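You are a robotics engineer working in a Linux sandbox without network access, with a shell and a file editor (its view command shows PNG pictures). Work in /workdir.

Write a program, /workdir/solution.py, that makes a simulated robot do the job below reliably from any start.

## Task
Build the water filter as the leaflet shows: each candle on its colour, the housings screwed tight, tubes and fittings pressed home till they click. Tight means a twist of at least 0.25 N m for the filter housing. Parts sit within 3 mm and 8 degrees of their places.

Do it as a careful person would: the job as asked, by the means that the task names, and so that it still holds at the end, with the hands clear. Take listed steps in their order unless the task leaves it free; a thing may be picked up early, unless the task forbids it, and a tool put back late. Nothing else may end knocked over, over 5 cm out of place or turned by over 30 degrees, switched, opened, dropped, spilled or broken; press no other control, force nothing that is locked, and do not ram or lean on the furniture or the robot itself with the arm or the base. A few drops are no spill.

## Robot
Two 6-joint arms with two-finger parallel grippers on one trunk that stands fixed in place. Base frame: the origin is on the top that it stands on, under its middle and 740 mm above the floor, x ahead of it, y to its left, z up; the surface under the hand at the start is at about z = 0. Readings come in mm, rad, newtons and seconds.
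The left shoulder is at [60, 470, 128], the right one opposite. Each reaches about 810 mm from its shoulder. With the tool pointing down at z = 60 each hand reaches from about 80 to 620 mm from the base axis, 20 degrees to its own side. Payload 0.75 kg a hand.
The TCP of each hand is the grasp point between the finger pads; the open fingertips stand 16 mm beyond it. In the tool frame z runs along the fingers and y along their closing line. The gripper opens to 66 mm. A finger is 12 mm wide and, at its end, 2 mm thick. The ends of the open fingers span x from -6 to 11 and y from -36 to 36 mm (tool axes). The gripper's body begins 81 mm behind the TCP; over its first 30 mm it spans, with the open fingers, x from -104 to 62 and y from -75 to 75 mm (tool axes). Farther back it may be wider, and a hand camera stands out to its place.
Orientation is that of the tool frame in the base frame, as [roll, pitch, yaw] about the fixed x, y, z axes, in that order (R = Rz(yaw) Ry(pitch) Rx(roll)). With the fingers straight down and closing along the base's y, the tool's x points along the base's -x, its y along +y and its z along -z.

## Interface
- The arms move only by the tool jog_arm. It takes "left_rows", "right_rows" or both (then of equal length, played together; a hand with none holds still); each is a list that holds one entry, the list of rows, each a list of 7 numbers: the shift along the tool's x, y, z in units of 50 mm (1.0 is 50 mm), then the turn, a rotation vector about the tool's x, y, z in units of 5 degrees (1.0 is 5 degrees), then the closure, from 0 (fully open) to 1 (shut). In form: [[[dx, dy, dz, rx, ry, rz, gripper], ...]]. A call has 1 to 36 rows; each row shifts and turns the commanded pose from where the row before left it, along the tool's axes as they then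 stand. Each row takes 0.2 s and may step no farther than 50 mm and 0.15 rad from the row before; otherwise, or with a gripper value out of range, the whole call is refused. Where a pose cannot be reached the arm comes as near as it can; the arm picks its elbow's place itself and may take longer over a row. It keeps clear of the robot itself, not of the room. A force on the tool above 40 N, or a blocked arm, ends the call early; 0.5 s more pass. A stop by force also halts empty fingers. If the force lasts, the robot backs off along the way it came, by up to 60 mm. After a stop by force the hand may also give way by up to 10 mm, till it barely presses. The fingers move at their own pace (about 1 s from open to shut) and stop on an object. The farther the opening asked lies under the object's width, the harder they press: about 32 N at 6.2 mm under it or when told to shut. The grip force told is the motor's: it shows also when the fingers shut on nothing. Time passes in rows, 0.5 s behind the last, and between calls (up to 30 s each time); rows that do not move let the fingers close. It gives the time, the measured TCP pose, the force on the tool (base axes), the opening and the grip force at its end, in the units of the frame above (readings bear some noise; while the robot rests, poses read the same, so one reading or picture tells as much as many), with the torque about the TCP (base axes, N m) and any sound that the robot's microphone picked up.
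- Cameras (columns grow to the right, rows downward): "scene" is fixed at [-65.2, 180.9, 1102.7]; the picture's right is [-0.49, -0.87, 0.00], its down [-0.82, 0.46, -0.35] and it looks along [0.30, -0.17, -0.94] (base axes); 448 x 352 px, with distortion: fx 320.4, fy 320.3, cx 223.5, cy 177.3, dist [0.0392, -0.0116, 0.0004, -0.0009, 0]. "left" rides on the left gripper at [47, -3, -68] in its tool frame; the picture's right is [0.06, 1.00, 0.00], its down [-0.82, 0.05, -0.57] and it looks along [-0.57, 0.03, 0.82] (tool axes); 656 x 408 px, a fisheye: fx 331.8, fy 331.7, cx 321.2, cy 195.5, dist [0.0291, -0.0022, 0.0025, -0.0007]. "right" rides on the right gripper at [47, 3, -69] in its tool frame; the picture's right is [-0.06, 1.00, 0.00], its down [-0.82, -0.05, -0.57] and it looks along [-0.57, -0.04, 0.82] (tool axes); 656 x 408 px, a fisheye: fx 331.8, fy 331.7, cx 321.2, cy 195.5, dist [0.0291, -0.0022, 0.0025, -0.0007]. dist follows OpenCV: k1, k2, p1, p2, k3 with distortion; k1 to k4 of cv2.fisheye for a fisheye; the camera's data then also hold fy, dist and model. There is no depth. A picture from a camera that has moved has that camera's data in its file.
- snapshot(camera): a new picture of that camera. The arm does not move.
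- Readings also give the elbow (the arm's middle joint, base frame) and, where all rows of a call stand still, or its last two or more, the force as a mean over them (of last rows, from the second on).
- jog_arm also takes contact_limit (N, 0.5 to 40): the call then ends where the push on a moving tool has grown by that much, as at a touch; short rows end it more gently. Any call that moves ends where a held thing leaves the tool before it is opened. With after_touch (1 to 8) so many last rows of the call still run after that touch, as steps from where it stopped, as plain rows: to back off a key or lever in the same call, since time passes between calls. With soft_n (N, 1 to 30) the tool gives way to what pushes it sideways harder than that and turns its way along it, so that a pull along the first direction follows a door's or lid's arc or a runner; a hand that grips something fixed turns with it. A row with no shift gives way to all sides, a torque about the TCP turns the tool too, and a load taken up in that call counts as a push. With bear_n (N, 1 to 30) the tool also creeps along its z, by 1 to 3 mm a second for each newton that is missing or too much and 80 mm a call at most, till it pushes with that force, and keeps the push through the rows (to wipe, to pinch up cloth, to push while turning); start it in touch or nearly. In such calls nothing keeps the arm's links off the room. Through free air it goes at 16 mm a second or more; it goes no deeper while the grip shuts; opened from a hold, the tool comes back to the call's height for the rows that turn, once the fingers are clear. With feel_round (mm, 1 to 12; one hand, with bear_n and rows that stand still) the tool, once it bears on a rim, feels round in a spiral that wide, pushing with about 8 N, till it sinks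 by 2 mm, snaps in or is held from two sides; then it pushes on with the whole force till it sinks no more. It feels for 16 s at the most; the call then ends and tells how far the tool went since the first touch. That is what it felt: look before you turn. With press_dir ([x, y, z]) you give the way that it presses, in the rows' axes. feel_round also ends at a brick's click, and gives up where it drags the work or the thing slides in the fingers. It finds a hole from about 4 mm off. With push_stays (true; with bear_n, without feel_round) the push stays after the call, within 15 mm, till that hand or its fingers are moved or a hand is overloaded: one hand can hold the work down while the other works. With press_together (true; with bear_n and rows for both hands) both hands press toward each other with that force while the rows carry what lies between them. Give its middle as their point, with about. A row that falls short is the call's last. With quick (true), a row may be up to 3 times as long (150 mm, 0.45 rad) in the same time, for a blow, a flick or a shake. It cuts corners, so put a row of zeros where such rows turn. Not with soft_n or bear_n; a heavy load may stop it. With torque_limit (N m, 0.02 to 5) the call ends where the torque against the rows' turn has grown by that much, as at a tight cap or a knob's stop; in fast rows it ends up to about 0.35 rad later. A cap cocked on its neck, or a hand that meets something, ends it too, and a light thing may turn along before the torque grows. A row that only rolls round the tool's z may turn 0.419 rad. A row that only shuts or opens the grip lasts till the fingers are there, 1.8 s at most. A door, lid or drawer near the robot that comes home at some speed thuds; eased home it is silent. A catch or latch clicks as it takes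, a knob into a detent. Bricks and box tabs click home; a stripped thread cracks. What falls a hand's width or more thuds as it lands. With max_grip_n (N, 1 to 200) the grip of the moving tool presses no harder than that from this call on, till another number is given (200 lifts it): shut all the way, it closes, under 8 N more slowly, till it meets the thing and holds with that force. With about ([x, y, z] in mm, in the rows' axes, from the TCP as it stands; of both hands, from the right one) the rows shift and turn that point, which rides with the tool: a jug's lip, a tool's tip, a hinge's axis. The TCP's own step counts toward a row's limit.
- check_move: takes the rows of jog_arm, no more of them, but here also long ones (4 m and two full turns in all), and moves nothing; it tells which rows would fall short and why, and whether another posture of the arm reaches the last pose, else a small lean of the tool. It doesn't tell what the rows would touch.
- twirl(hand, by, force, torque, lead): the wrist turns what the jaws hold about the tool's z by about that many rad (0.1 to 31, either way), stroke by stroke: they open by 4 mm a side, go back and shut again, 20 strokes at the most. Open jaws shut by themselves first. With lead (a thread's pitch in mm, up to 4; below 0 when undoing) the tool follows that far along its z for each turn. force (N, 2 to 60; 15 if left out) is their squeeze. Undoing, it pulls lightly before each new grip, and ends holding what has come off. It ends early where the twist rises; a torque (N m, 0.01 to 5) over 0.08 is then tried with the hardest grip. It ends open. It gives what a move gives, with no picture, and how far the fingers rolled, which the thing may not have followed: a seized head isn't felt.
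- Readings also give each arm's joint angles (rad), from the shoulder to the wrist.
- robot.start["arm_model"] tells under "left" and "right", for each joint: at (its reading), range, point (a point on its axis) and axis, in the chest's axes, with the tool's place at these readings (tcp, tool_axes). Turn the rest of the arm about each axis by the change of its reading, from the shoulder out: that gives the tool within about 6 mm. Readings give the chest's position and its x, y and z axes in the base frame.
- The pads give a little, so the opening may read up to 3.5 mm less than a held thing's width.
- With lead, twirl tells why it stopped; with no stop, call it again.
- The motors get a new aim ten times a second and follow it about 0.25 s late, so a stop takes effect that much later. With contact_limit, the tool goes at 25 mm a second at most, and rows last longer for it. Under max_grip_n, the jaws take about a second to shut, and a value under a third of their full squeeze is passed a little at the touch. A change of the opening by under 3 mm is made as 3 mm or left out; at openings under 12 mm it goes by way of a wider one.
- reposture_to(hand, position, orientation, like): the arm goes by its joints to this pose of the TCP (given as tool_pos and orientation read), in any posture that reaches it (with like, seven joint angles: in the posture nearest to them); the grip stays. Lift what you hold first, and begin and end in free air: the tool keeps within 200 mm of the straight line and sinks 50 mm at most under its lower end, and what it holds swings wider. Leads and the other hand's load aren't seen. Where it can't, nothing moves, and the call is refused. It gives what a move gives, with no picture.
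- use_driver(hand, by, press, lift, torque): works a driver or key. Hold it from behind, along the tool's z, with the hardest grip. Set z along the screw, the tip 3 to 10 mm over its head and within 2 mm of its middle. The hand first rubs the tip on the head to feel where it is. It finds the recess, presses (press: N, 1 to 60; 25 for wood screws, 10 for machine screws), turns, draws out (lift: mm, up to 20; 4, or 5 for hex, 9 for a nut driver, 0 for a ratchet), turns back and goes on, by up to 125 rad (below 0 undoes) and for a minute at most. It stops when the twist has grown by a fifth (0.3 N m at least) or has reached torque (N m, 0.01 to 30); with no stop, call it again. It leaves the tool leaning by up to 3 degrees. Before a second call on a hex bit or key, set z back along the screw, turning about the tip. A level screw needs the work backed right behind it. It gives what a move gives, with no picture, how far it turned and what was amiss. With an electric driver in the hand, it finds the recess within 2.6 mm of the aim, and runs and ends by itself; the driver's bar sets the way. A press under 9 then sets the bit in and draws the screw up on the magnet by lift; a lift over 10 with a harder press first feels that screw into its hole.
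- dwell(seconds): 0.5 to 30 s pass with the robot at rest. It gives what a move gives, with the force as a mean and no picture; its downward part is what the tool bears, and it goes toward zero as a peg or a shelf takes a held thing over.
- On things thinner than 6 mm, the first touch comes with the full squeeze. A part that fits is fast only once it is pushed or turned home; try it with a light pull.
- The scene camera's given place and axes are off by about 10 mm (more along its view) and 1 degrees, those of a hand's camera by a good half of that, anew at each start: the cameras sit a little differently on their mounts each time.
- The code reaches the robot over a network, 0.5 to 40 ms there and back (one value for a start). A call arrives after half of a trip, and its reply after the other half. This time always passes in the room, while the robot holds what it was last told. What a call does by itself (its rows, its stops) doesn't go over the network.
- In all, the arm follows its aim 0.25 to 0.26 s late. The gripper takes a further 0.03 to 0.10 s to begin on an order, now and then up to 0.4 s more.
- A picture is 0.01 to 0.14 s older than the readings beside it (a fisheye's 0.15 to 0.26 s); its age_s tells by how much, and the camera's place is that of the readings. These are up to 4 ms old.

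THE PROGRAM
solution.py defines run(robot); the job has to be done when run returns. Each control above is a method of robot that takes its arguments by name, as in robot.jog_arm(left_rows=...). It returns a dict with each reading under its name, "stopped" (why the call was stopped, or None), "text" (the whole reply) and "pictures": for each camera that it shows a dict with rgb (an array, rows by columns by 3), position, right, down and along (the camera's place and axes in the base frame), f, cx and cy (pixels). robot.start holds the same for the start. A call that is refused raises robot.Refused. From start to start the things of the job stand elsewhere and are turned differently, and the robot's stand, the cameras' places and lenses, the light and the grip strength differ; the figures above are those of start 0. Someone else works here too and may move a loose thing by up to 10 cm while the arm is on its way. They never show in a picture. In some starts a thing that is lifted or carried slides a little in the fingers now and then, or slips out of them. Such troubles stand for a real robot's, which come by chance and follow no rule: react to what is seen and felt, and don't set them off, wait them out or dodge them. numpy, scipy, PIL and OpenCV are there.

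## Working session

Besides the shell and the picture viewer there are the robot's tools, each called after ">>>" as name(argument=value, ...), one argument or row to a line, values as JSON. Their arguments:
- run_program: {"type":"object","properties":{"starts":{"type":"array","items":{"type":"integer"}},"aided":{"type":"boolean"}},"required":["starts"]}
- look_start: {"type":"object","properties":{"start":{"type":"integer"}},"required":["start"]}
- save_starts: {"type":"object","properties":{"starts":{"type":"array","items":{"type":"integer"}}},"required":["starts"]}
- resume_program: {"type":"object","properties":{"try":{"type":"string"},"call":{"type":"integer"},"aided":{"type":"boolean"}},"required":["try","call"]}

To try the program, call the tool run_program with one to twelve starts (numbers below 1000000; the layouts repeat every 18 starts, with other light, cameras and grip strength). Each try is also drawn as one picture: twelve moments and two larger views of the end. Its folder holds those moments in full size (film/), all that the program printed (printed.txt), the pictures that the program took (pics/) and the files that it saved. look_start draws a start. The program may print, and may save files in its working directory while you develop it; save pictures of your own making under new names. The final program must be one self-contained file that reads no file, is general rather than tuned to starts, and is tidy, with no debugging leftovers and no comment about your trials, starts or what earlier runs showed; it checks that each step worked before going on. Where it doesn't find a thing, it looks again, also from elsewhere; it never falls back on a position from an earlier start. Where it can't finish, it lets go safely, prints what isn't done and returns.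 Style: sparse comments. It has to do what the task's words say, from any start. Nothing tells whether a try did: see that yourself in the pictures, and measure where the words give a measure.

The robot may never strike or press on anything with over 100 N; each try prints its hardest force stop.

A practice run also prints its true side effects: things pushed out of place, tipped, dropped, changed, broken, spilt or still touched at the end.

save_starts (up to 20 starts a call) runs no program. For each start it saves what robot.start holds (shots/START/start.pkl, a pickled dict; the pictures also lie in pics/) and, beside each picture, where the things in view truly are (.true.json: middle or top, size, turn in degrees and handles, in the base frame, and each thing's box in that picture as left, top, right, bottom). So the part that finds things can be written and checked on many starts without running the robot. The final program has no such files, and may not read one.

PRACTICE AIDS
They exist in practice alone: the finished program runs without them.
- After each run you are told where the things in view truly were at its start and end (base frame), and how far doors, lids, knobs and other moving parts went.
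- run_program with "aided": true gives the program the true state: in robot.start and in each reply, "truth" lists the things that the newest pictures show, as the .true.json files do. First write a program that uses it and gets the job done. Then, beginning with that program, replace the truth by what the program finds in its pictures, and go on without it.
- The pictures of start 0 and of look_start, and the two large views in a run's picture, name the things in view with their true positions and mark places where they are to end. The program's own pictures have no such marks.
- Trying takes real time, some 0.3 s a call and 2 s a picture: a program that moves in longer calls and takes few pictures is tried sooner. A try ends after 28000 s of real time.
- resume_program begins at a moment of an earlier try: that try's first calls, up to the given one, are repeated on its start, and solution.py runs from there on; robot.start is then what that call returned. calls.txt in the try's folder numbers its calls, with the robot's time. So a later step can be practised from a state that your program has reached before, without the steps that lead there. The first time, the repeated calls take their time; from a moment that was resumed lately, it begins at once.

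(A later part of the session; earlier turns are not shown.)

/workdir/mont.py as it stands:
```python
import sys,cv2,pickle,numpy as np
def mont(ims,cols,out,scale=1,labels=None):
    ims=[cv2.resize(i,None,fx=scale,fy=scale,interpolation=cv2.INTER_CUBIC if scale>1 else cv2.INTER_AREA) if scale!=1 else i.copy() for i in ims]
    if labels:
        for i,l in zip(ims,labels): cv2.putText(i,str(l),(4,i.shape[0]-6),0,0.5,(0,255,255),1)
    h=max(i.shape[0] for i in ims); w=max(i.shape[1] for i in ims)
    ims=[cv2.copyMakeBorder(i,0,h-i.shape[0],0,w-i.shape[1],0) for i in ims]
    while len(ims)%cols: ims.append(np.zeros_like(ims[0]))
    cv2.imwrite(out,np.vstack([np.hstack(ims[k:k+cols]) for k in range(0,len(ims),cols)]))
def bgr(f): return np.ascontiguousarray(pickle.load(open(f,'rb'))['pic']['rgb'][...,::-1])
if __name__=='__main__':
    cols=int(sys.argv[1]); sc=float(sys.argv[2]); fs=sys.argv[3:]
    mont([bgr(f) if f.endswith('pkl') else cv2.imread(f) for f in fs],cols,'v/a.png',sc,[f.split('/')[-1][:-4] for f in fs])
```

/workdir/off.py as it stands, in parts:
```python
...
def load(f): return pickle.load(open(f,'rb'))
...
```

```bash
cd /workdir; ls runs/033_start101 runs/033_start101/film; ls runs/033_start101/pics | head -5; ls runs/033_start101/pics | wc -l; head -c 900 runs/033_start101/calls.txt; echo; tail -3 runs/033_start101/calls.txt | cut -c1-300; cat runs/033_start101/pics/$(ls runs/033_start101/pics | grep json | tail -1) | head -c 700
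```

```text
runs/033_start101:
calls.txt
film
film.png
pics
printed.txt
solution.py

runs/033_start101/film:
00_0s.png
01_46s.png
02_80s.png
03_133s.png
04_185s.png
05_290s.png
06_407s.png
07_593s.png
08_697s.png
09_863s.png
10_1014s.png
11_1203s.png
000_left.json
000_left.png
000_right.json
000_right.png
000_scene.json
270
1 2.7 s jog_arm
2 5.0 s jog_arm
3 5.8 s jog_arm
4 5.8 s snapshot
5 7.3 s jog_arm
6 8.0 s jog_arm
7 8.0 s snapshot
8 9.6 s jog_arm
9 10.3 s jog_arm
10 10.4 s snapshot
11 13.5 s jog_arm
12 14.3 s jog_arm
13 14.3 s snapshot
14 16.3 s jog_arm
15 17.0 s jog_arm
16 17.0 s snapshot
17 20.8 s jog_arm
18 21.5 s jog_arm
19 21.5 s snapshot
20 23.9 s jog_arm
21 24.6 s jog_arm
22 24.7 s snapshot
23 27.7 s jog_arm
24 28.5 s jog_arm
25 28.5 s snapshot
26 30.4 s jog_arm
27 31.2 s jog_arm
28 31.2 s snapshot
29 32.8 s jog_arm
30 33.5 s jog_arm
31 33.5 s snapshot
32 36.5 s jog_arm
33 37.2 s jog_arm
34 37.2 s snapshot
35 38.6 s jog_arm
36 39.3 s jog_arm
37 39.4 s snapshot
38 42.3 s jog_arm
39 45.7 s jog_arm
40 46.5 s jog_arm
41 46.5 s snapshot
42 48.0 s jog_arm
43 48.8 s jog_arm
44 48.8 s snapshot
45 51.2 s jog_arm
46 51.9 s jog_arm
47 51.9 s snapshot
48 55.5 s jog_arm
49 56.2 s jog_arm
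50 56.2 s snapshot
5
869 1198.2 s jog_arm
870 1201.8 s jog_arm
871 1202.7 s jog_arm
{"position": [156.2, -278.4, 72.5], "right": [0.4683, 0.8824, 0.0452], "down": [0.1178, -0.113, 0.9866], "along": [0.8757, -0.4566, -0.157], "f": 331.8, "cx": 321.2, "cy": 195.5, "fy": 331.7, "dist": [0.0291, -0.0022, 0.0025, -0.0007], "model": "fisheye", "age_s": 0.22}
```

View /workdir/runs/033_start101/film.png

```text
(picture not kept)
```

```bash
cd /workdir && cat > cl.py <<'E'
import glob,json,sys,cv2,numpy as np
from mont import mont
def pics(run):
    fs=[f for f in sorted(glob.glob(f'runs/{run}/pics/*.png')) if '/000_' not in f]
    sn=[l.split() for l in open(f'runs/{run}/calls.txt') if 'snapshot' in l]
    return [(f,int(s[0]),float(s[1]),json.load(open(f[:-3]+'json'))) for f,s in zip(fs,sn)]
def tile(p,k=.5):
    im=cv2.resize(cv2.imread(p[0]),None,fx=k,fy=k,interpolation=cv2.INTER_AREA); cv2.putText(im,'%s/%d'%(p[0].split('/')[1][9:],p[1]),(3,14),0,.5,(0,255,255),1); return im
if __name__=='__main__':
    a,b=map(int,sys.argv[2:4]); mont([tile(p) for p in pics(sys.argv[1]) if a<=p[1]<=b][::int(sys.argv[4])][:15],5,'v/a.png')
E
python3 - <<'E'
from cl import *
print([(p[1],p[0][-8:-4][0]) for p in pics('033_start101') if p[1]>690])
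print(' '.join('%d:%.0f,%.0f,%.0f'%(p[1],*p[3]['position']) for p in pics('033_start102')[20::5]))
P=[p for p in pics('033_start101') if p[1]>100 and 'left' in p[0]][:10]; mont([tile(p) for p in P],5,'v/a.png')
E
```

```text
[(692, 'l'), (695, 'l'), (698, 'l'), (701, 'l'), (704, 'l'), (707, 'l'), (714, 'l'), (725, 'l'), (735, 'l'), (738, 'l'), (741, 'l'), (752, 'l'), (756, 'i'), (759, 'i'), (765, 'i'), (768, 'l'), (771, 'l'), (774, 'l'), (785, 'l'), (792, 'l'), (804, 'i'), (807, 'i'), (813, 'i'), (824, 'i'), (827, 'i'), (833, 'i'), (836, 'i'), (839, 'i'), (848, 'i'), (860, 'i')]
68:188,-438,151 114:145,-101,286 149:138,-112,284 193:173,189,271 225:180,-12,131 273:209,28,114 301:243,135,147 327:395,-380,137 353:205,-314,145 374:282,-477,110 397:296,-187,166 425:370,-469,153 440:266,-246,168 464:389,-158,134 491:377,-39,148 515:313,-190,285 538:476,-206,191 558:341,-121,291 586:332,33,81 612:445,-230,180 639:468,-261,184 674:265,-122,294 703:320,53,46 731:312,30,114 753:188,-18,186 835:300,-96,288 908:388,-6,108 991:292,-377,285 1022:309,-92,247 1055:297,-177,223 1093:305,-269,236 1115:366,-306,159 1141:361,-368,204 1191:339,-244,290
```

View /workdir/v/a.png

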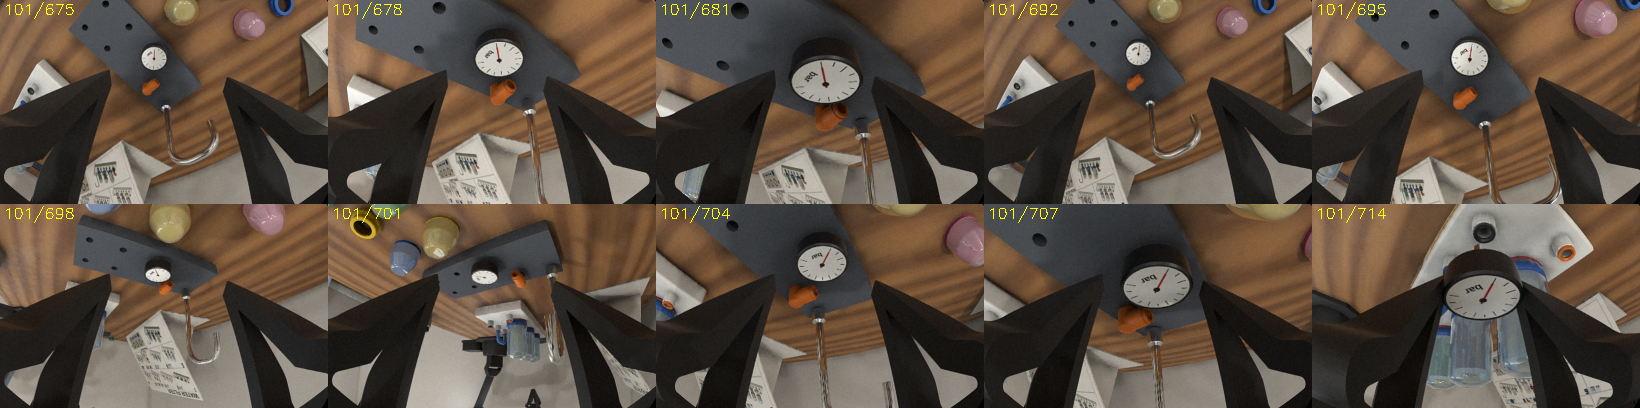

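```bash
cd /workdir && md5sum solution.py clean_033.py && wc -l solution.py src/*.py && ls runs | tail -30 && cat cl.py
```

```text
2ae9d3fbc7f4769d9dfeef694b6dfc92  solution.py
2ae9d3fbc7f4769d9dfeef694b6dfc92  clean_033.py
  2124 solution.py
   400 src/a_vision.py
   237 src/b_kit.py
   208 src/c_arm.py
    94 src/d_calib.py
   380 src/e_room.py
   845 src/f_job.py
  4288 total
031_start79
031_start80
031_start81
031_start82
031_start83
031_start84
032_start85
032_start86
032_start87
032_start88
032_start89
032_start90
032_start91
032_start92
032_start93
032_start94
032_start95
032_start96
033_start100
033_start101
033_start102
033_start103
033_start104
033_start105
033_start106
033_start107
033_start108
033_start97
033_start98
033_start99
import glob,json,sys,cv2,numpy as np
from mont import mont
def pics(run):
    fs=[f for f in sorted(glob.glob(f'runs/{run}/pics/*.png')) if '/000_' not in f]
    sn=[l.split() for l in open(f'runs/{run}/calls.txt') if 'snapshot' in l]
    return [(f,int(s[0]),float(s[1]),json.load(open(f[:-3]+'json'))) for f,s in zip(fs,sn)]
def tile(p,k=.5):
    im=cv2.resize(cv2.imread(p[0]),None,fx=k,fy=k,interpolation=cv2.INTER_AREA); cv2.putText(im,'%s/%d'%(p[0].split('/')[1][9:],p[1]),(3,14),0,.5,(0,255,255),1); return im
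if __name__=='__main__':
    a,b=map(int,sys.argv[2:4]); mont([tile(p) for p in pics(sys.argv[1]) if a<=p[1]<=b][::int(sys.argv[4])][:15],5,'v/a.png')
```

```bash
cd /workdir && cat src/f_job.py
```

```text
# ---------------------------------------------------------------- taking parts

# How a part is held. low: height of the lowest fingertip on it; bite: from the fingertips to the middle of the contact;
# draw: the lift that frees it from its stand; leans: the best one first; spots: where the part's axis may lie in the tool.
Hold = namedtuple('Hold', 'low bite width opening draw yaws leans banks spots squeeze ease', defaults=((0,), ((3.75, 0),), 200, 14))
ROUND = range(-180, 180, 15)
ROLLED = [side + roll for side in (0, 180) for roll in (0, 18, -18, 36, -36)]
HOLDS = {
    'ring': Hold(-.4, 3, 3.6, 17, 10, (0, 15, -15, 30, -30, 180, 165, -165, 150, -150), (0, 8, -8),
                 spots=((3.75, 26.1), (3.75, -26.1)), squeeze=14, ease=3),
    'candle': Hold(50, 12, 36.5, 56, 10, ROUND, (0, 10, 20, 30, 40)),
    'bung': Hold(10.5, 4, 22.5, 38, 18, ROUND, (0, 15, -15, 25, -25, 35, -35)),
    'housing': Hold(66, 12, 53, 66, 10, ROUND, (0, 8, 16, 24), spots=((1, 0),)),
    'tube': Hold(39, 8, 9, 28, 26, (90, -90), (0, 10, 20, 30, 40), (0, 10, -10, 20, -20)),
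    'gauge': Hold(27.5, 7, 39, 56, 26, ROUND, (0, 10, 20, 30, 40)),
    'elbow': Hold(25, 8, 15, 32, 26, (90, -90), (0, 10, 20, 30, 40)),
    'knob': Hold(4, 7, 26, 42, 10, range(-180, 180, 36), (-25, -35, -15, 0, 15, 25, 35), ease=20),
    'spout': Hold(42, 8, 8, 30, 26, (-15, -5, -25), (42, 49), ease=7),
}
PLAY_IN_HAND = {'ring': spread(1, 3), 'tube': spread((1, .5, 1), (1.5, 2, 1.5)), 'spout': spread((3, .4, 3), (1, 4, 1))}
LYING = {
    'candle': [dict(low=low, opening=opening, yaws=ROLLED) for low in (50, 28, 8) for opening in (56, 44)],
    'housing': [dict(low=low, yaws=ROLLED) for low in (66, 45, 24)],
    'bung': [dict(opening=opening, yaws=ROLLED) for opening in (38, 30)],
    'knob': [dict(opening=opening, yaws=ROLLED) for opening in (42, 34)],
    'gauge': [dict(opening=opening, yaws=ROLLED) for opening in (56, 47)],
    'tube': [dict(low=24, bite=3, width=58.5, opening=66), dict(low=24, bite=3, spots=((3.75, 25), (3.75, -25)), ease=9)],
    'elbow': [dict(low=26, bite=5, width=30, opening=opening, spots=((3.75, -7 * side),), yaws=(90 - 90 * side,))
              for side in (1, -1) for opening in (48, 38)],
}

# How a part goes in. level: its foot when seated; entry: how far above that it meets its socket; top: where fingertips can
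# press it; turns: those at which it fits; sure: how far it has to sink to be in; aside: from where its socket shows well;
# free: how far above its seat it is let go.
Socket = namedtuple('Socket', 'level entry top clicks turns sure aside free', defaults=(None, False, ROUND, 4.5, (0, 0), 0))
SOCKETS = {
    'ring': Socket(30.8, 14, free=17),
    'candle': Socket(DISC, 12, (0, 11, 75)),
    'bung': Socket(109.8, 9, (0, 0, 18), sure=2),
    'housing': Socket(34, 94, aside=(-45, 0)),
    'tube': Socket(29, 19, (0, 0, 53.5), True, (0, 180)),
    'gauge': Socket(29, 19, (0, 0, 43), True, (0,)),
    'elbow': Socket(29, 19, (0, 0, 41), True, (0,), aside=(20, 6)),
    'knob': Socket(35.5, 11, (0, 0, 19), True),
    'spout': Socket(29, 19, None, True, (0,), aside=(7, -24)),
}
PITCH, TURNS, TIGHT = 3., 3., .6

# The leaflet: each part with its place on the head.
STEPS = [(name, shift(x, y, SOCKETS[name.split()[-1]].level) @ turn('z', 180 * (name == 'spout'))) for name, x, y in [
    *((colour + ' candle' if sort == 'candle' else sort, 0, y)
      for sort in ('ring', 'candle', 'bung', 'housing') for colour, y in BOSSES.items()),
    ('tube', NEAR_ROW, -45), ('tube', NEAR_ROW, 45), ('gauge', NEAR_ROW, 120), ('elbow', 0, 147.9),
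    ('spout', 0, -147.9), ('knob', NEAR_ROW, -120)]]


Way = namedtuple('Way', 'effort hold G place')


def faces_right(part, off):
    return any(abs(yaw_of(turn('z', yaw) @ off)) < 8 for yaw in SOCKETS[part.sort].turns) or part.sort == 'gauge'


def seats(part, place):
    """The turns in which a part may enter its socket. A fallen elbow can be stood there askew, to be turned afterwards."""
    more = {'gauge': ROUND, 'elbow': (45, -45, 135, -135)}.get(part.sort, ()) if part.fallen else ()
    turns = [turn('z', yaw) for yaw in (*SOCKETS[part.sort].turns, *more)]
    return [(0 if faces_right(part, T) else 20 + abs(yaw_of(T)) / 4, place @ T) for T in turns]


def heading_to(arm, point):
    return np.degrees(np.arctan2(*(point - arm.points[1])[1::-1]))


def grasp_pose(hold, yaw, lean, bank, spot):
    slant = np.radians(min(abs(lean), 90))
    height = hold.low + hold.bite * np.cos(slant) + 5 * np.sin(slant)
    return hand_at([0, 0, height], yaw, lean, bank) @ shift(-spot[0], -spot[1], hold.bite - 15)


def holds_for(part):
    hold = HOLDS[part.sort]
    if part.sort == 'ring' and part.fallen:
        return [hold._replace(yaws=ROUND, leans=(0, 12, -12), banks=(0, 15, -15, 35, -35), opening=13, ease=6)]
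    if not part.fallen or tilt_of(part.T) < 20:
        return [hold]
    leans = (0, *(sign * lean for sign in (1, -1) for lean in (10, 20, 30, 35, 40, 45, 50, 60, 75, 90, 105, 120, 130, 140)))
    level = hold._replace(yaws=(0, 180), leans=leans, banks=(0,))
    holds = [level._replace(**change) for change in LYING[part.sort]]
    if tilt_of(part.T) > 160:
        return [holds[0]._replace(yaws=range(-180, 180, 18), leans=(*leans, 160, -160, 180), low=FALLEN[part.name].middle - 5)]
    return holds + [hold] if tilt_of(part.T) < 45 else holds


def grasps(part, hold):
    """The tool's poses on a part, each with a penalty for its slant and for how much the ground shortens its bite."""
    for bank, lean, spot, yaw in product(hold.banks, hold.leans, hold.spots, hold.yaws):
        G, short = grasp_pose(hold, yaw, lean, bank, spot), 0.
        A = part.T @ G
        if A[2, 2] > -.55:
            continue
        if part.fallen:
            tips = apply(A, list(product((-1.2, 8.7), (-hold.width / 2, hold.width / 2), [15])))
            short = max(part.lowest(part.T) + .3 - tips[:, 2].min(), 0) / -A[2, 2]
        if short < hold.bite + 1:
            slant = min(((lean - hold.leans[0]) / hold.ease) ** 2, 15) + (bank / 10) ** 2 + (2 * short / hold.bite) ** 2
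            yield G @ shift(z=-short), slant + (30 * A[2, 1] ** 2 + 20 / (hold.opening - hold.width) if part.fallen else 0)


class Job:
    def __init__(self, robot):
        self.robot = robot
        self.right, self.left = Arm(robot, 'right'), Arm(robot, 'left')
        self.room = Room([self.right, self.left])
        self.loads = {self.right: None, self.left: None}
        self.busy = None

    def carry(self, arm):
        """Takes the held part over its socket. The spout stays higher till it is seen, as it can slide far in the fingers."""
        part = self.loads[arm]
        T = shift(z=SOCKETS[part.sort].entry + 18) @ self.room.head @ part.place @ inv(part.hold)
        travel(self.room, arm, raised(arm, T, T[2, 3] + 20) if part.sort == 'spout' else T, part)
        if part.sort == 'spout':
            self.see_hold(arm, arm.look())

    def park(self, arm):
        if self.loads[arm]:
            self.carry(arm)
        else:
            travel(self.room, arm, hand_at([280, np.sign(arm.points[0, 1]) * 400, 260]))

    def use(self, arm):
        if self.busy not in (None, arm):
            self.park(self.busy)
        self.busy = arm

    def prepare(self):
        room, right, left = self.room, self.right, self.left
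        left.move(hand_at([280, 400, 280]))
        room.head = calibrate(right)
        right.closure, pictures = 0., []
        for spot, yaw, lean in (((330, -60, 225), 20, 12), ((350, -280, 230), 0, 15), ((400, -420, 230), 0, 10),
                                ((270, -400, 230), -85, 12), ((175, -343, 220), -90, 23)):
            right.move(hand_at(spot, yaw, lean), wait=1)
            pictures.append(right.look())
        right.move(hand_at([280, -400, 260]))
        room.wall = find_border(pictures[3:], -90, 450, 1000)[0]
        leaflet, length = find_border(pictures[:3], 0, room.head[0, 3] + 70, LEAFLET + 15)
        room.leaflet = None if leaflet is None else (leaflet, max(LEAFLET - length / 2, length / 2))
        calibrate(left, room.head)
        left.closure = 0.
        for spot, yaw, lean in (((340, 200, 225), -60, 5), ((170, 180, 225), -60, 5)):
            left.move(hand_at(spot, yaw, lean), wait=1)
            pictures.append(left.look())
        left.move(hand_at([280, 400, 260]))
        for picture in pictures:
            room.update(picture)
        room.map_ground(pictures)

    def plan(self, arm, part, places, to_table=False):
        """The best way to hold a part so that it can go to one of some places, each given with a penalty."""
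        room, socket, posts, starts, ways, costs, bound = self.room, SOCKETS[part.sort], self.room.posts(part), [], [], {}, 400
        for hold in holds_for(part):
            wide, narrow = hand_points(hold.opening), hand_points(min(hold.width + 10, OPEN))
            for G, effort in grasps(part, hold):
                A = part.T @ G
                if to_table or G[2, 2] < -.6:
                    effort += 15 * sum(np.abs(to_vec(inv(A) @ T) / spread(8, 12)).max() < 1 for T in part.tried)
                    stops = [A, A @ shift(z=-50), part.slide @ A, shift(z=hold.draw + 15) @ part.slide @ A]
                    starts.append((effort + cost(room, arm, stops, wide, posts, bound - effort, part.fallen), hold, G, narrow))
        for effort, hold, G, hand in sorted(starts, key=lambda start: start[0]):
            for penalty, place in places:
                B = shift(z=socket.free) @ room.head @ place @ G
                key = (hold.width, *B[:3].round(2).flat)
                if effort + penalty < bound and B[2, 2] < -.6:
                    if key not in costs:
                        stops = [B, B @ shift(z=-40), shift(z=35 if to_table else socket.entry + 18) @ B]
                        costs[key] = cost(room, arm, stops, hand, posts, bound - effort, to_table)
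                    ways.append(Way(effort + penalty + costs[key], hold, G, place))
                    bound = min(bound, ways[-1].effort + 10)
        ways = {id(way.G): way for way in sorted(ways, key=lambda way: -way.effort)}.values()
        for way in sorted(ways, key=lambda way: way.effort)[:15]:
            if way.effort < bound and arm.may_go(part.T @ way.G) and arm.may_go(part.slide @ part.T @ way.G):
                return way
        return Way(np.inf, None, None, None)

    def look_at(self, arm, spot, *how, **more):
        """A picture of a spot, or none if the arm cannot get to see it."""
        arm.closure = 0.
        way = route(self.room, arm, vantage(self.room, arm, spot, *how, **more))
        if way is None:
            return []
        follow(arm, way)
        return [arm.look()]

    def search(self, arm, part):
        """Pictures of where a part or its like was last seen, then of the places round there, then of the whole table."""
        known = [other.T[:2, 3] for other in [part] + self.room.parts
                 if other.sort == part.sort and other.T is not None and not other.fitted]
        last = known[0] if known else self.room.head[:2, 3]
        spots = sorted(product((430, 290, 150), range(-540, 200, 140)), key=lambda spot: np.linalg.norm(spot - last))
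        for spot in [last + step for step in ((0, 0), (-80, 0), (80, 0), (0, 80), (0, -80))] + spots:
            yield from self.look_at(arm, spot, sought=part if part.lost else None)

    def find(self, arm, part):
        for k, picture in enumerate(self.search(arm, part)):
            if part in self.room.update(picture) or part.T is not None and part.moved and self.room.confirm(picture, part):
                return
            log(' not seen', self.robot.n)
            if part.moved and k == 2:
                break
            if k == 4:
                part.T = None
        part.lost = True
        raise Trouble('no %s stands ready' % part.name)

    def find_fallen(self, arm, part, place):
        """Seeks a part in any pose, and makes sure of it from several sides."""
        room, fallen, doubted = self.room, FALLEN[part.name], []
        for picture in self.search(arm, part):
            guesses = [found.T @ shift(z=fallen.middle) for found in room.sight_fallen(picture, part)]
            spots = [spot for spot in guesses if sum(apart(spot, other) < 25 for other in doubted) < 2]
            log(' sought', self.robot.n, len(guesses), [T[:3, 3] for T in spots[:1]])
            if not spots:
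                continue
            pictures = self.look_at(arm, spots[0][:3, 3], 200, sought=part)
            for _ in range(2):
                pictures += self.look_at(arm, spots[0][:3, 3], 180, 25, pictures, part)
            best = room.pin_down([picture] + pictures, part)
            log(' lies', self.robot.n, best.T[:3, 3], tilt_of(best.T), part.lowest(best.T), best.hits, best.tried, nt(self, part, best.T))
            if best.hits > max(.45 * best.tried, 70) and -6 < part.lowest(best.T) < 140:
                room.map_ground([picture] + pictures, fallen.colour)
                part.lies(best.T)
                off = inv(room.head @ place) @ part.T
                part.fitted = np.hypot(*off[:2, 3]) < 3.5 and off[2, 3] < 13 and tilt_of(off) < 25 and faces_right(part, off)
                part.place = place @ turn('z', yaw_of(off))
                return
            doubted.append(spots[0])
        raise Trouble('no %s is found' % part.name)

    def see_spout(self, arm, spout):
        """Only from straight above does the hook show which way it points."""
        return any(self.room.confirm(picture, spout) for picture in self.look_at(arm, apply(spout.T, [0, 20, 0]), 330, -15))

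    def track(self, arm, part, mm, degrees, needed=True):
        """Sees again where a part is that the hand is about to take."""
        sigma = spread((mm, mm, .5), (.3, .3, degrees if part.sort in ('tube', 'elbow', 'knob') else .01))
        middle = pose(p=part.T[:3, 3])
        if part.fallen:
            sigma, middle = spread((mm, mm, .3), (.3, .3, degrees / 3)), part.middle(part.T)
        model = placed(part.model or part.kind.model, inv(middle) @ part.T)
        found = refine(arm.look().behind(self.room.screens(part)), model, middle, sigma, (2 * mm + 6, 10, 6, 3, 2), around(mm), .5)
        log(' track', self.robot.n, dg(inv(middle) @ found.T), found.hits, found.tried)
        if found.hits >= max((.25 if part.fallen else .33) * found.tried, 12):
            part.T = found.T @ inv(middle) @ part.T
        elif needed:
            raise Trouble('the %s is not where it was' % part.name)

    def grasp(self, arm, part, way):
        _, hold, G, place = way
        if G is None:
            raise Trouble('the %s cannot be reached' % part.name)
        log(' plan', arm.side, round(way.effort), 'lean', round(tilt_of(G @ DOWN)), 'from', (part.T @ G)[:3, 2], 'to', (place @ G)[:3, 2], hold.width)
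        arm.closure = 1 - hold.opening / OPEN
        part.tried.append(part.T @ G)
        travel(self.room, arm, part.T @ G @ shift(z=-50))
< truncated lines 269-538 >
        arm.settle(T, (0, 0, 0), 1, 2, 4)
        arm.grip(0)
        arm.move(shift(z=15) @ T, stride=3)
        arm.settle(shift(z=15) @ T, (0, 0, 80), .7, 6, 4)
        arm.move(shift(z=6) @ T, stride=2, wait=1)
        log(' reseated', dg(inv(T) @ arm.tool), arm.force, nt(self, 'housing', seat))
        arm.grip(OPEN)

    def let_go(self, arm):
        part = self.loads[arm]
        part.T, part.hold, self.loads[arm] = arm.tool @ part.hold, None, None
        arm.grip(min(max(arm.width, part.width) + 12, OPEN))

    def inspect(self, arm, part, leeway=0.):
        """Draws back and tells whether a part is home: by its click, or else by how it looks."""
        room, socket = self.room, SOCKETS[part.sort]
        arm.back_off(80 if part.sort == 'spout' else 40)
        part.T = room.head @ part.place
        if socket.clicks and 'snap' in arm.heard:
            log(' AFTER snap', self.robot.n, nt(self, part, part.T))
            return True
        if part.sort == 'ring':
            arm.move(pose(p=(part.T - arm.tool)[:3, 3] * [1, 1, 0]) @ arm.tool)
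        arm.grip(OPEN)
        picture = arm.look()
        head = self.see_head(picture, part)
        screens = room.screens(part) + (list(posts_at(head, HEAD_POSTS)) if part.sort == 'ring' else [])
        nudges = [shift(z=6), shift(z=12), *around(4)]
        found = refine(picture.behind(screens), part.kind.model, head @ part.place, spread(3, 4), nudges=nudges, enough=.5)
        off = inv(head @ part.place) @ found.T
        log(' AFTER', part.sort, self.robot.n, dg(off), found.hits, found.tried, nt(self, part, found.T), arm.heard)
        if part.sort == 'housing':
            room.move_head(head)
        part.T = room.head @ part.place @ off
        there = found.hits > .35 * found.tried and np.hypot(*off[:2, 3]) < 4
        part.fitted = there or part.sort == 'housing'
        part.lost = not part.fitted and part.name in FALLEN
        height, tilt = {'ring': (1.7, 4), 'bung': (1., 6)}.get(part.sort, (2., 6))
        return there and off[2, 3] < height + leeway and tilt_of(off) < tilt and not socket.clicks

    def poise(self, arm, part, poses):
        """Brings the shut fingers over the best of some poses; returns that pose as seen from there."""
        posts, hand = self.room.posts(part), hand_points(0)
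        T = min(poses, key=lambda T: (tilt_of(T @ DOWN) / 5) ** 2 + cost(self.room, arm, [T, shift(z=25) @ T], hand, posts))
        arm.closure = .5
        travel(self.room, arm, shift(z=25) @ T)
        T = inv(self.room.head) @ T
        T = self.see_head(arm.look(), part) @ T
        arm.grip(0, max_grip_n=200)
        return T

    def tamp(self, arm, part):
        """Presses a part that stands too high home with the fingertips."""
        socket, seat = SOCKETS[part.sort], self.room.head @ part.place
        top = apply(seat, socket.top)
        T = self.poise(arm, part, [hand_at(top, yaw_of(seat) + yaw, lean) @ shift(-3.75, 0, -15)
                                   for yaw in HOLDS[part.sort].yaws for lean in (0, 10, 20)])
        arm.settle(pose(p=apply(part.T, socket.top) - top + 4 * UP) @ T, within=.7)
        arm.move(T, stride=3)
        foot = apply(inv(T), seat[:3, 3])
        for force in (10, 17, 24, 30, 34, 36) if socket.clicks else (10, 17, 24, 30):
            if 'snap' not in arm.heard and arm.tool[2, 3] > T[2, 3] - 4:
                arm.bear(force * unit(seat[:3, 3] - top), foot)
                log(' tamp', force, dg(inv(T) @ arm.tool), arm.force, arm.heard, nt(self, part, seat))
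        arm.bear(-2 * UP, foot)

    def nudge(self, arm, part):
        """Strokes the high side of a ring that hangs askew outward and down over its boss."""
        out, middle = -unit(part.T[:3, 2] * [1, 1, 0]), (self.room.head @ part.place)[:3, 3] * [1, 1, 0]
        heading = np.degrees(np.arctan2(out[1], out[0]))
        T = self.poise(arm, part, [hand_at(middle + 22.5 * out + 55 * UP, heading + back + yaw) @ shift(edge, 0, -15)
                                   for back, edge in ((0, -8.7), (180, 1.2)) for yaw in (0, 25, -25)])
        arm.settle(T, within=.7, height=1.5)
        sunk = 8.5
        for outward in (1, 2.7, 3.5):
            arm.move(pose(p=outward * out - max(min(sunk + 1.5, 11.5), sunk) * UP) @ T, stride=3)
            sunk = T[2, 3] - arm.tool[2, 3]
            log(' nudge', dg(inv(T) @ arm.tool), arm.force, nt(self, part, T))
        if sunk > 9.3:
            arm.bear(0 * UP, [3.75, 0, 15])
            arm.settle(pose(p=2.8 * out - 7.5 * UP) @ T, within=.7, height=1.5, tries=4)
            arm.move(pose(p=3.8 * out - 17 * UP) @ T, stride=3)
            log(' nudge', dg(inv(T) @ arm.tool), arm.force, nt(self, part, T))

    def fetch(self, arm, part, place):
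        """Gets a part into the hand, fit to go to its place; tells whether that needs no further step."""
        if part.lost:
            if part.hold is not None:
                self.lay_down(arm, part)
            self.find_fallen(arm, part, place)
            return False
        if part.sort == 'spout':
            self.present_spout(part, place)
        elif not part.fallen:
            self.find(arm, part)
        part.lost = part.fallen or len(part.tried) > 1 and part.name in FALLEN
        way = direct = self.plan(arm, part, seats(part, place))
        if part.fallen and direct.effort > 60 + 50 * part.relays:
            relay = self.plan(arm, part, self.rests(arm, part), True)
            log(' relay?', direct.effort, relay.effort)
            way = relay if relay.effort < direct.effort + 10 else direct
        self.take(arm, part, way)
        part.lost = way is not direct
        return way is direct

    def attempt(self, arm, part, place):
        """One step toward fitting a part, from wherever it is now; tells whether it is home."""
        part.fitted &= part.sort != 'spout'
        if part.fitted and part.sort != 'housing':
            (self.nudge if part.sort == 'ring' else self.tamp)(arm, part)
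            home = self.inspect(arm, part, .9 * (part.sort != 'ring'))
            part.fitted &= home or not SOCKETS[part.sort].clicks
            return home
        if (part.lost or part.hold is None and not part.fitted) and not self.fetch(arm, part, place):
            return False
        seat = self.room.head @ place
        if part.sort == 'ring':
            self.hook(arm, part)
        elif part.sort != 'housing':
            seat = self.enter(arm, part)
            if not faces_right(part, inv(place) @ part.place):
                self.let_go(arm)
                part.lost = True
                self.recover(arm)
                return False
            self.press(arm, part, seat)
        elif not part.fitted:
            seat = self.cover(arm, part)
        else:
            arm.closure = 0.
            travel(self.room, arm, hand_at(apply(seat, [0, 0, 135]), heading_to(arm, seat[:3, 3])))
        if not part.fitted:
            self.let_go(arm)
            part.fitted, part.fallen, part.model = True, False, None
        if part.sort == 'housing':
            self.screw(arm, seat)
        return self.inspect(arm, part)

    def recover(self, arm):
        """Gets the hand out of the work after a mishap."""
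        part = self.loads[arm]
        if part:
            arm.jog(arm.still(3))
            part.mishaps += 1
            part.lost |= part.name in FALLEN and part.mishaps > 1
            if not self.holds(arm):
                part.T, part.hold, self.loads[arm] = arm.tool @ part.hold, None, None
                part.lost |= part.name in FALLEN and np.linalg.norm((part.T - part.source)[:3, 3]) > 8
        if not self.loads[arm] and arm.tool[2, 3] < 150:
            arm.grip(min(arm.width + 10, OPEN))
            arm.back_off(30)
        if arm.tool[2, 3] < 215:
            arm.move(raised(arm, arm.tool, min(arm.tool[2, 3] + 110, 225)), stride=15)

    def put_back(self, arm):
        """Returns a held part to where it was taken from, or else lays it on the table."""
        part = self.loads[arm]
        if not part:
            return
        home, draw = part.source @ inv(part.hold), HOLDS[part.sort].draw
        way = route(self.room, arm, shift(z=draw + 15) @ home, part)
        if part.name in FALLEN and (part.fallen or way is None or arm.joints_for(home) is None):
            return self.lay_down(arm, part)
        follow(arm, way)
        arm.settle(shift(z=draw) @ home, part.hold[:3, 3])
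        arm.move(home, stride=4, contact_limit=25)
        self.let_go(arm)
        self.recover(arm)

    def persist(self, step, failure, tries=5):
        """Repeats a step till it tells that it has worked."""
        for _ in range(tries):
            try:
                if self.room.head_lost:
                    self.find_head_again(self.busy)
                if step():
                    return
            except (Trouble, self.robot.Refused):
                log(' TROUBLE', self.robot.n, sys.exc_info()[1])
                with suppress(Trouble):
                    self.recover(self.busy)
        raise Trouble(failure)

    def choose_arm(self, part, place):
        arms = [self.left, self.right] if part.sort in IN_TRAY else [self.right]
        arms = [arm for arm in arms if self.loads[arm] is (None if part.hold is None else part)]
        if len(arms) > 1 and part.T is not None:
            arms.sort(key=lambda arm: arm is not self.busy if part.fitted else np.linalg.norm(part.T[:3, 3] - arm.points[1]))
            if not (part.fitted or part.lost):
                arms.sort(key=lambda arm: self.plan(arm, part, seats(part, place)).effort)
        self.use(arms[0])
        return arms[0]

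    def install(self, name, place):
        parts = [part for part in self.room.parts if part.name == name and not part.done]
        if name != 'bung':
            parts.sort(key=lambda part: np.inf if part.T is None else np.linalg.norm(part.T[:3, 3] - self.right.points[1]))
        part, self.right.heard, self.left.heard = parts[0], '', ''
        log('=====', part.name, self.robot.n, self.robot.t)
        self.persist(lambda: self.attempt(self.choose_arm(part, place), part, place), 'the %s could not be fitted' % name, 20)
        part.done = True

    def clear_way(self, name, place):
        if name == 'bung' and place[1, 3] > 0:
            self.persist(self.free_bungs, 'the bungs cannot be reached')
        if name == 'elbow':
            self.persist(self.fetch_spout, 'the spout cannot be taken')

    def free_bungs(self):
        """Slides the strip of bungs out of the corner beside the plinth; it is slid back with the last of them."""
        arm, parts = self.right, self.room.parts
        bungs = [part for part in parts if part.name == 'bung']
        places = seats(bungs[0], shift(z=SOCKETS['bung'].level))
        log('===== slide', self.robot.n)
        self.use(arm)
        for bung in bungs:
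            if bung.T is None:
                self.find(arm, bung)
        bungs.sort(key=lambda bung: bung.T[0, 3])
        parts[:] = bungs + [part for part in parts if part not in bungs]
        self.find(arm, bungs[1])
        stands, way, efforts = [bung.T for bung in bungs], unit((bungs[2].T - bungs[0].T)[:3, 3] * [1, 1, 0]), {}
        for distance in range(0, 121, 20):
            for bung, T in zip(bungs, stands):
                bung.T = pose(p=distance * way) @ T
            efforts[distance] = self.plan(arm, bungs[0], places).effort + distance / 8 + 8 * (distance > 0)
            if efforts[distance] < 20 + distance / 8:
                break
        for bung, T in zip(bungs, stands):
            bung.T = T
        slide = pose(p=min(efforts, key=efforts.get) * way)
        log(' efforts', efforts)
        if slide[:3, 3].any():
            bungs[2].slide = slide
            self.grasp(arm, bungs[2], self.plan(arm, bungs[2], places))
            self.let_go(arm)
            bungs[2].slide = inv(slide)
            for bung in bungs[:2]:
                bung.T = slide @ bung.T
        return True

    def fetch_spout(self):
        """The spout stands in the way of the elbow, so it is taken up before its turn."""
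        spout, place = self.room.parts[-1], dict(STEPS)['spout']
        log('===== fetch spout', self.robot.n)
        if spout.hold is None:
            self.fetch(self.right, spout, place)
        self.use(self.left)
        return True

    def present_spout(self, spout, place):
        """The left hand turns the spout in its tray, so that the right hand can take it the way round that it needs."""
        left, right = self.left, self.right
        self.use(right if spout.moved and spout.T[1, 3] < 0 else left)
        if spout.moved:
            self.see_spout(self.busy, spout)
        else:
            self.find(left, next(part for part in self.room.parts if part.name == 'elbow'))
        stand, toward, efforts = spout.T, unit((right.points[1] - spout.T[:3, 3]) * [1, 1, 0]), {}

        def turned(T, angle, distance):
            return upright(T[:3, 3] + distance * toward, angle) @ pose(T[:3, :3])

        for angle, distance in product((0, 25, 45, 65), (0, 15, 30)) if stand[1, 3] > 0 else [(0, 0)]:
            spout.T = turned(stand, angle, distance)
            efforts[angle, distance] = self.plan(right, spout, [(0, place)]).effort + angle / 15 + distance / 3 + 3 * (angle + distance > 0)
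        spout.T = stand
        for change in np.array(sorted(efforts, key=efforts.get)):
            log(' turn spout', *change)
            if not change.any():
                break
            way = self.plan(left, spout, [(0, inv(self.room.head) @ turned(stand, *change))])
            if way.hold:
                self.use(left)
                self.grasp(left, spout, way)
                left.reach(*(shift(z=2) @ turned(spout.T, *share * change) @ inv(spout.hold) for share in np.linspace(0, 1, 15)))
                left.reach(shift(z=-2) @ left.tool)
                self.check_hold(left)
                self.let_go(left)
                left.back_off(80)
                self.see_spout(left, spout)
                break
        self.use(right)

    def finish(self):
        """Puts back whatever is still held and takes both hands clear of the work."""
        for arm in sorted(self.loads, key=lambda arm: arm is not self.busy):
            for step in (self.recover, self.put_back, self.park):
                try:
                    step(arm)
                except (Trouble, self.robot.Refused) as trouble:
                    print('While clearing away:', trouble)


def run(robot):
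    job, left_to_do = Job(robot), list(STEPS)
    try:
        job.prepare()
        while left_to_do:
            job.clear_way(*left_to_do[0])
            job.install(*left_to_do[0])
            left_to_do.pop(0)
        print('The water filter is built.')
    except (Trouble, robot.Refused) as trouble:
        print('Stopped: %s. Not fitted: %s.' % (trouble, ', '.join(name for name, _ in left_to_do)))
    if job.room.head is not None:
        job.finish()
```

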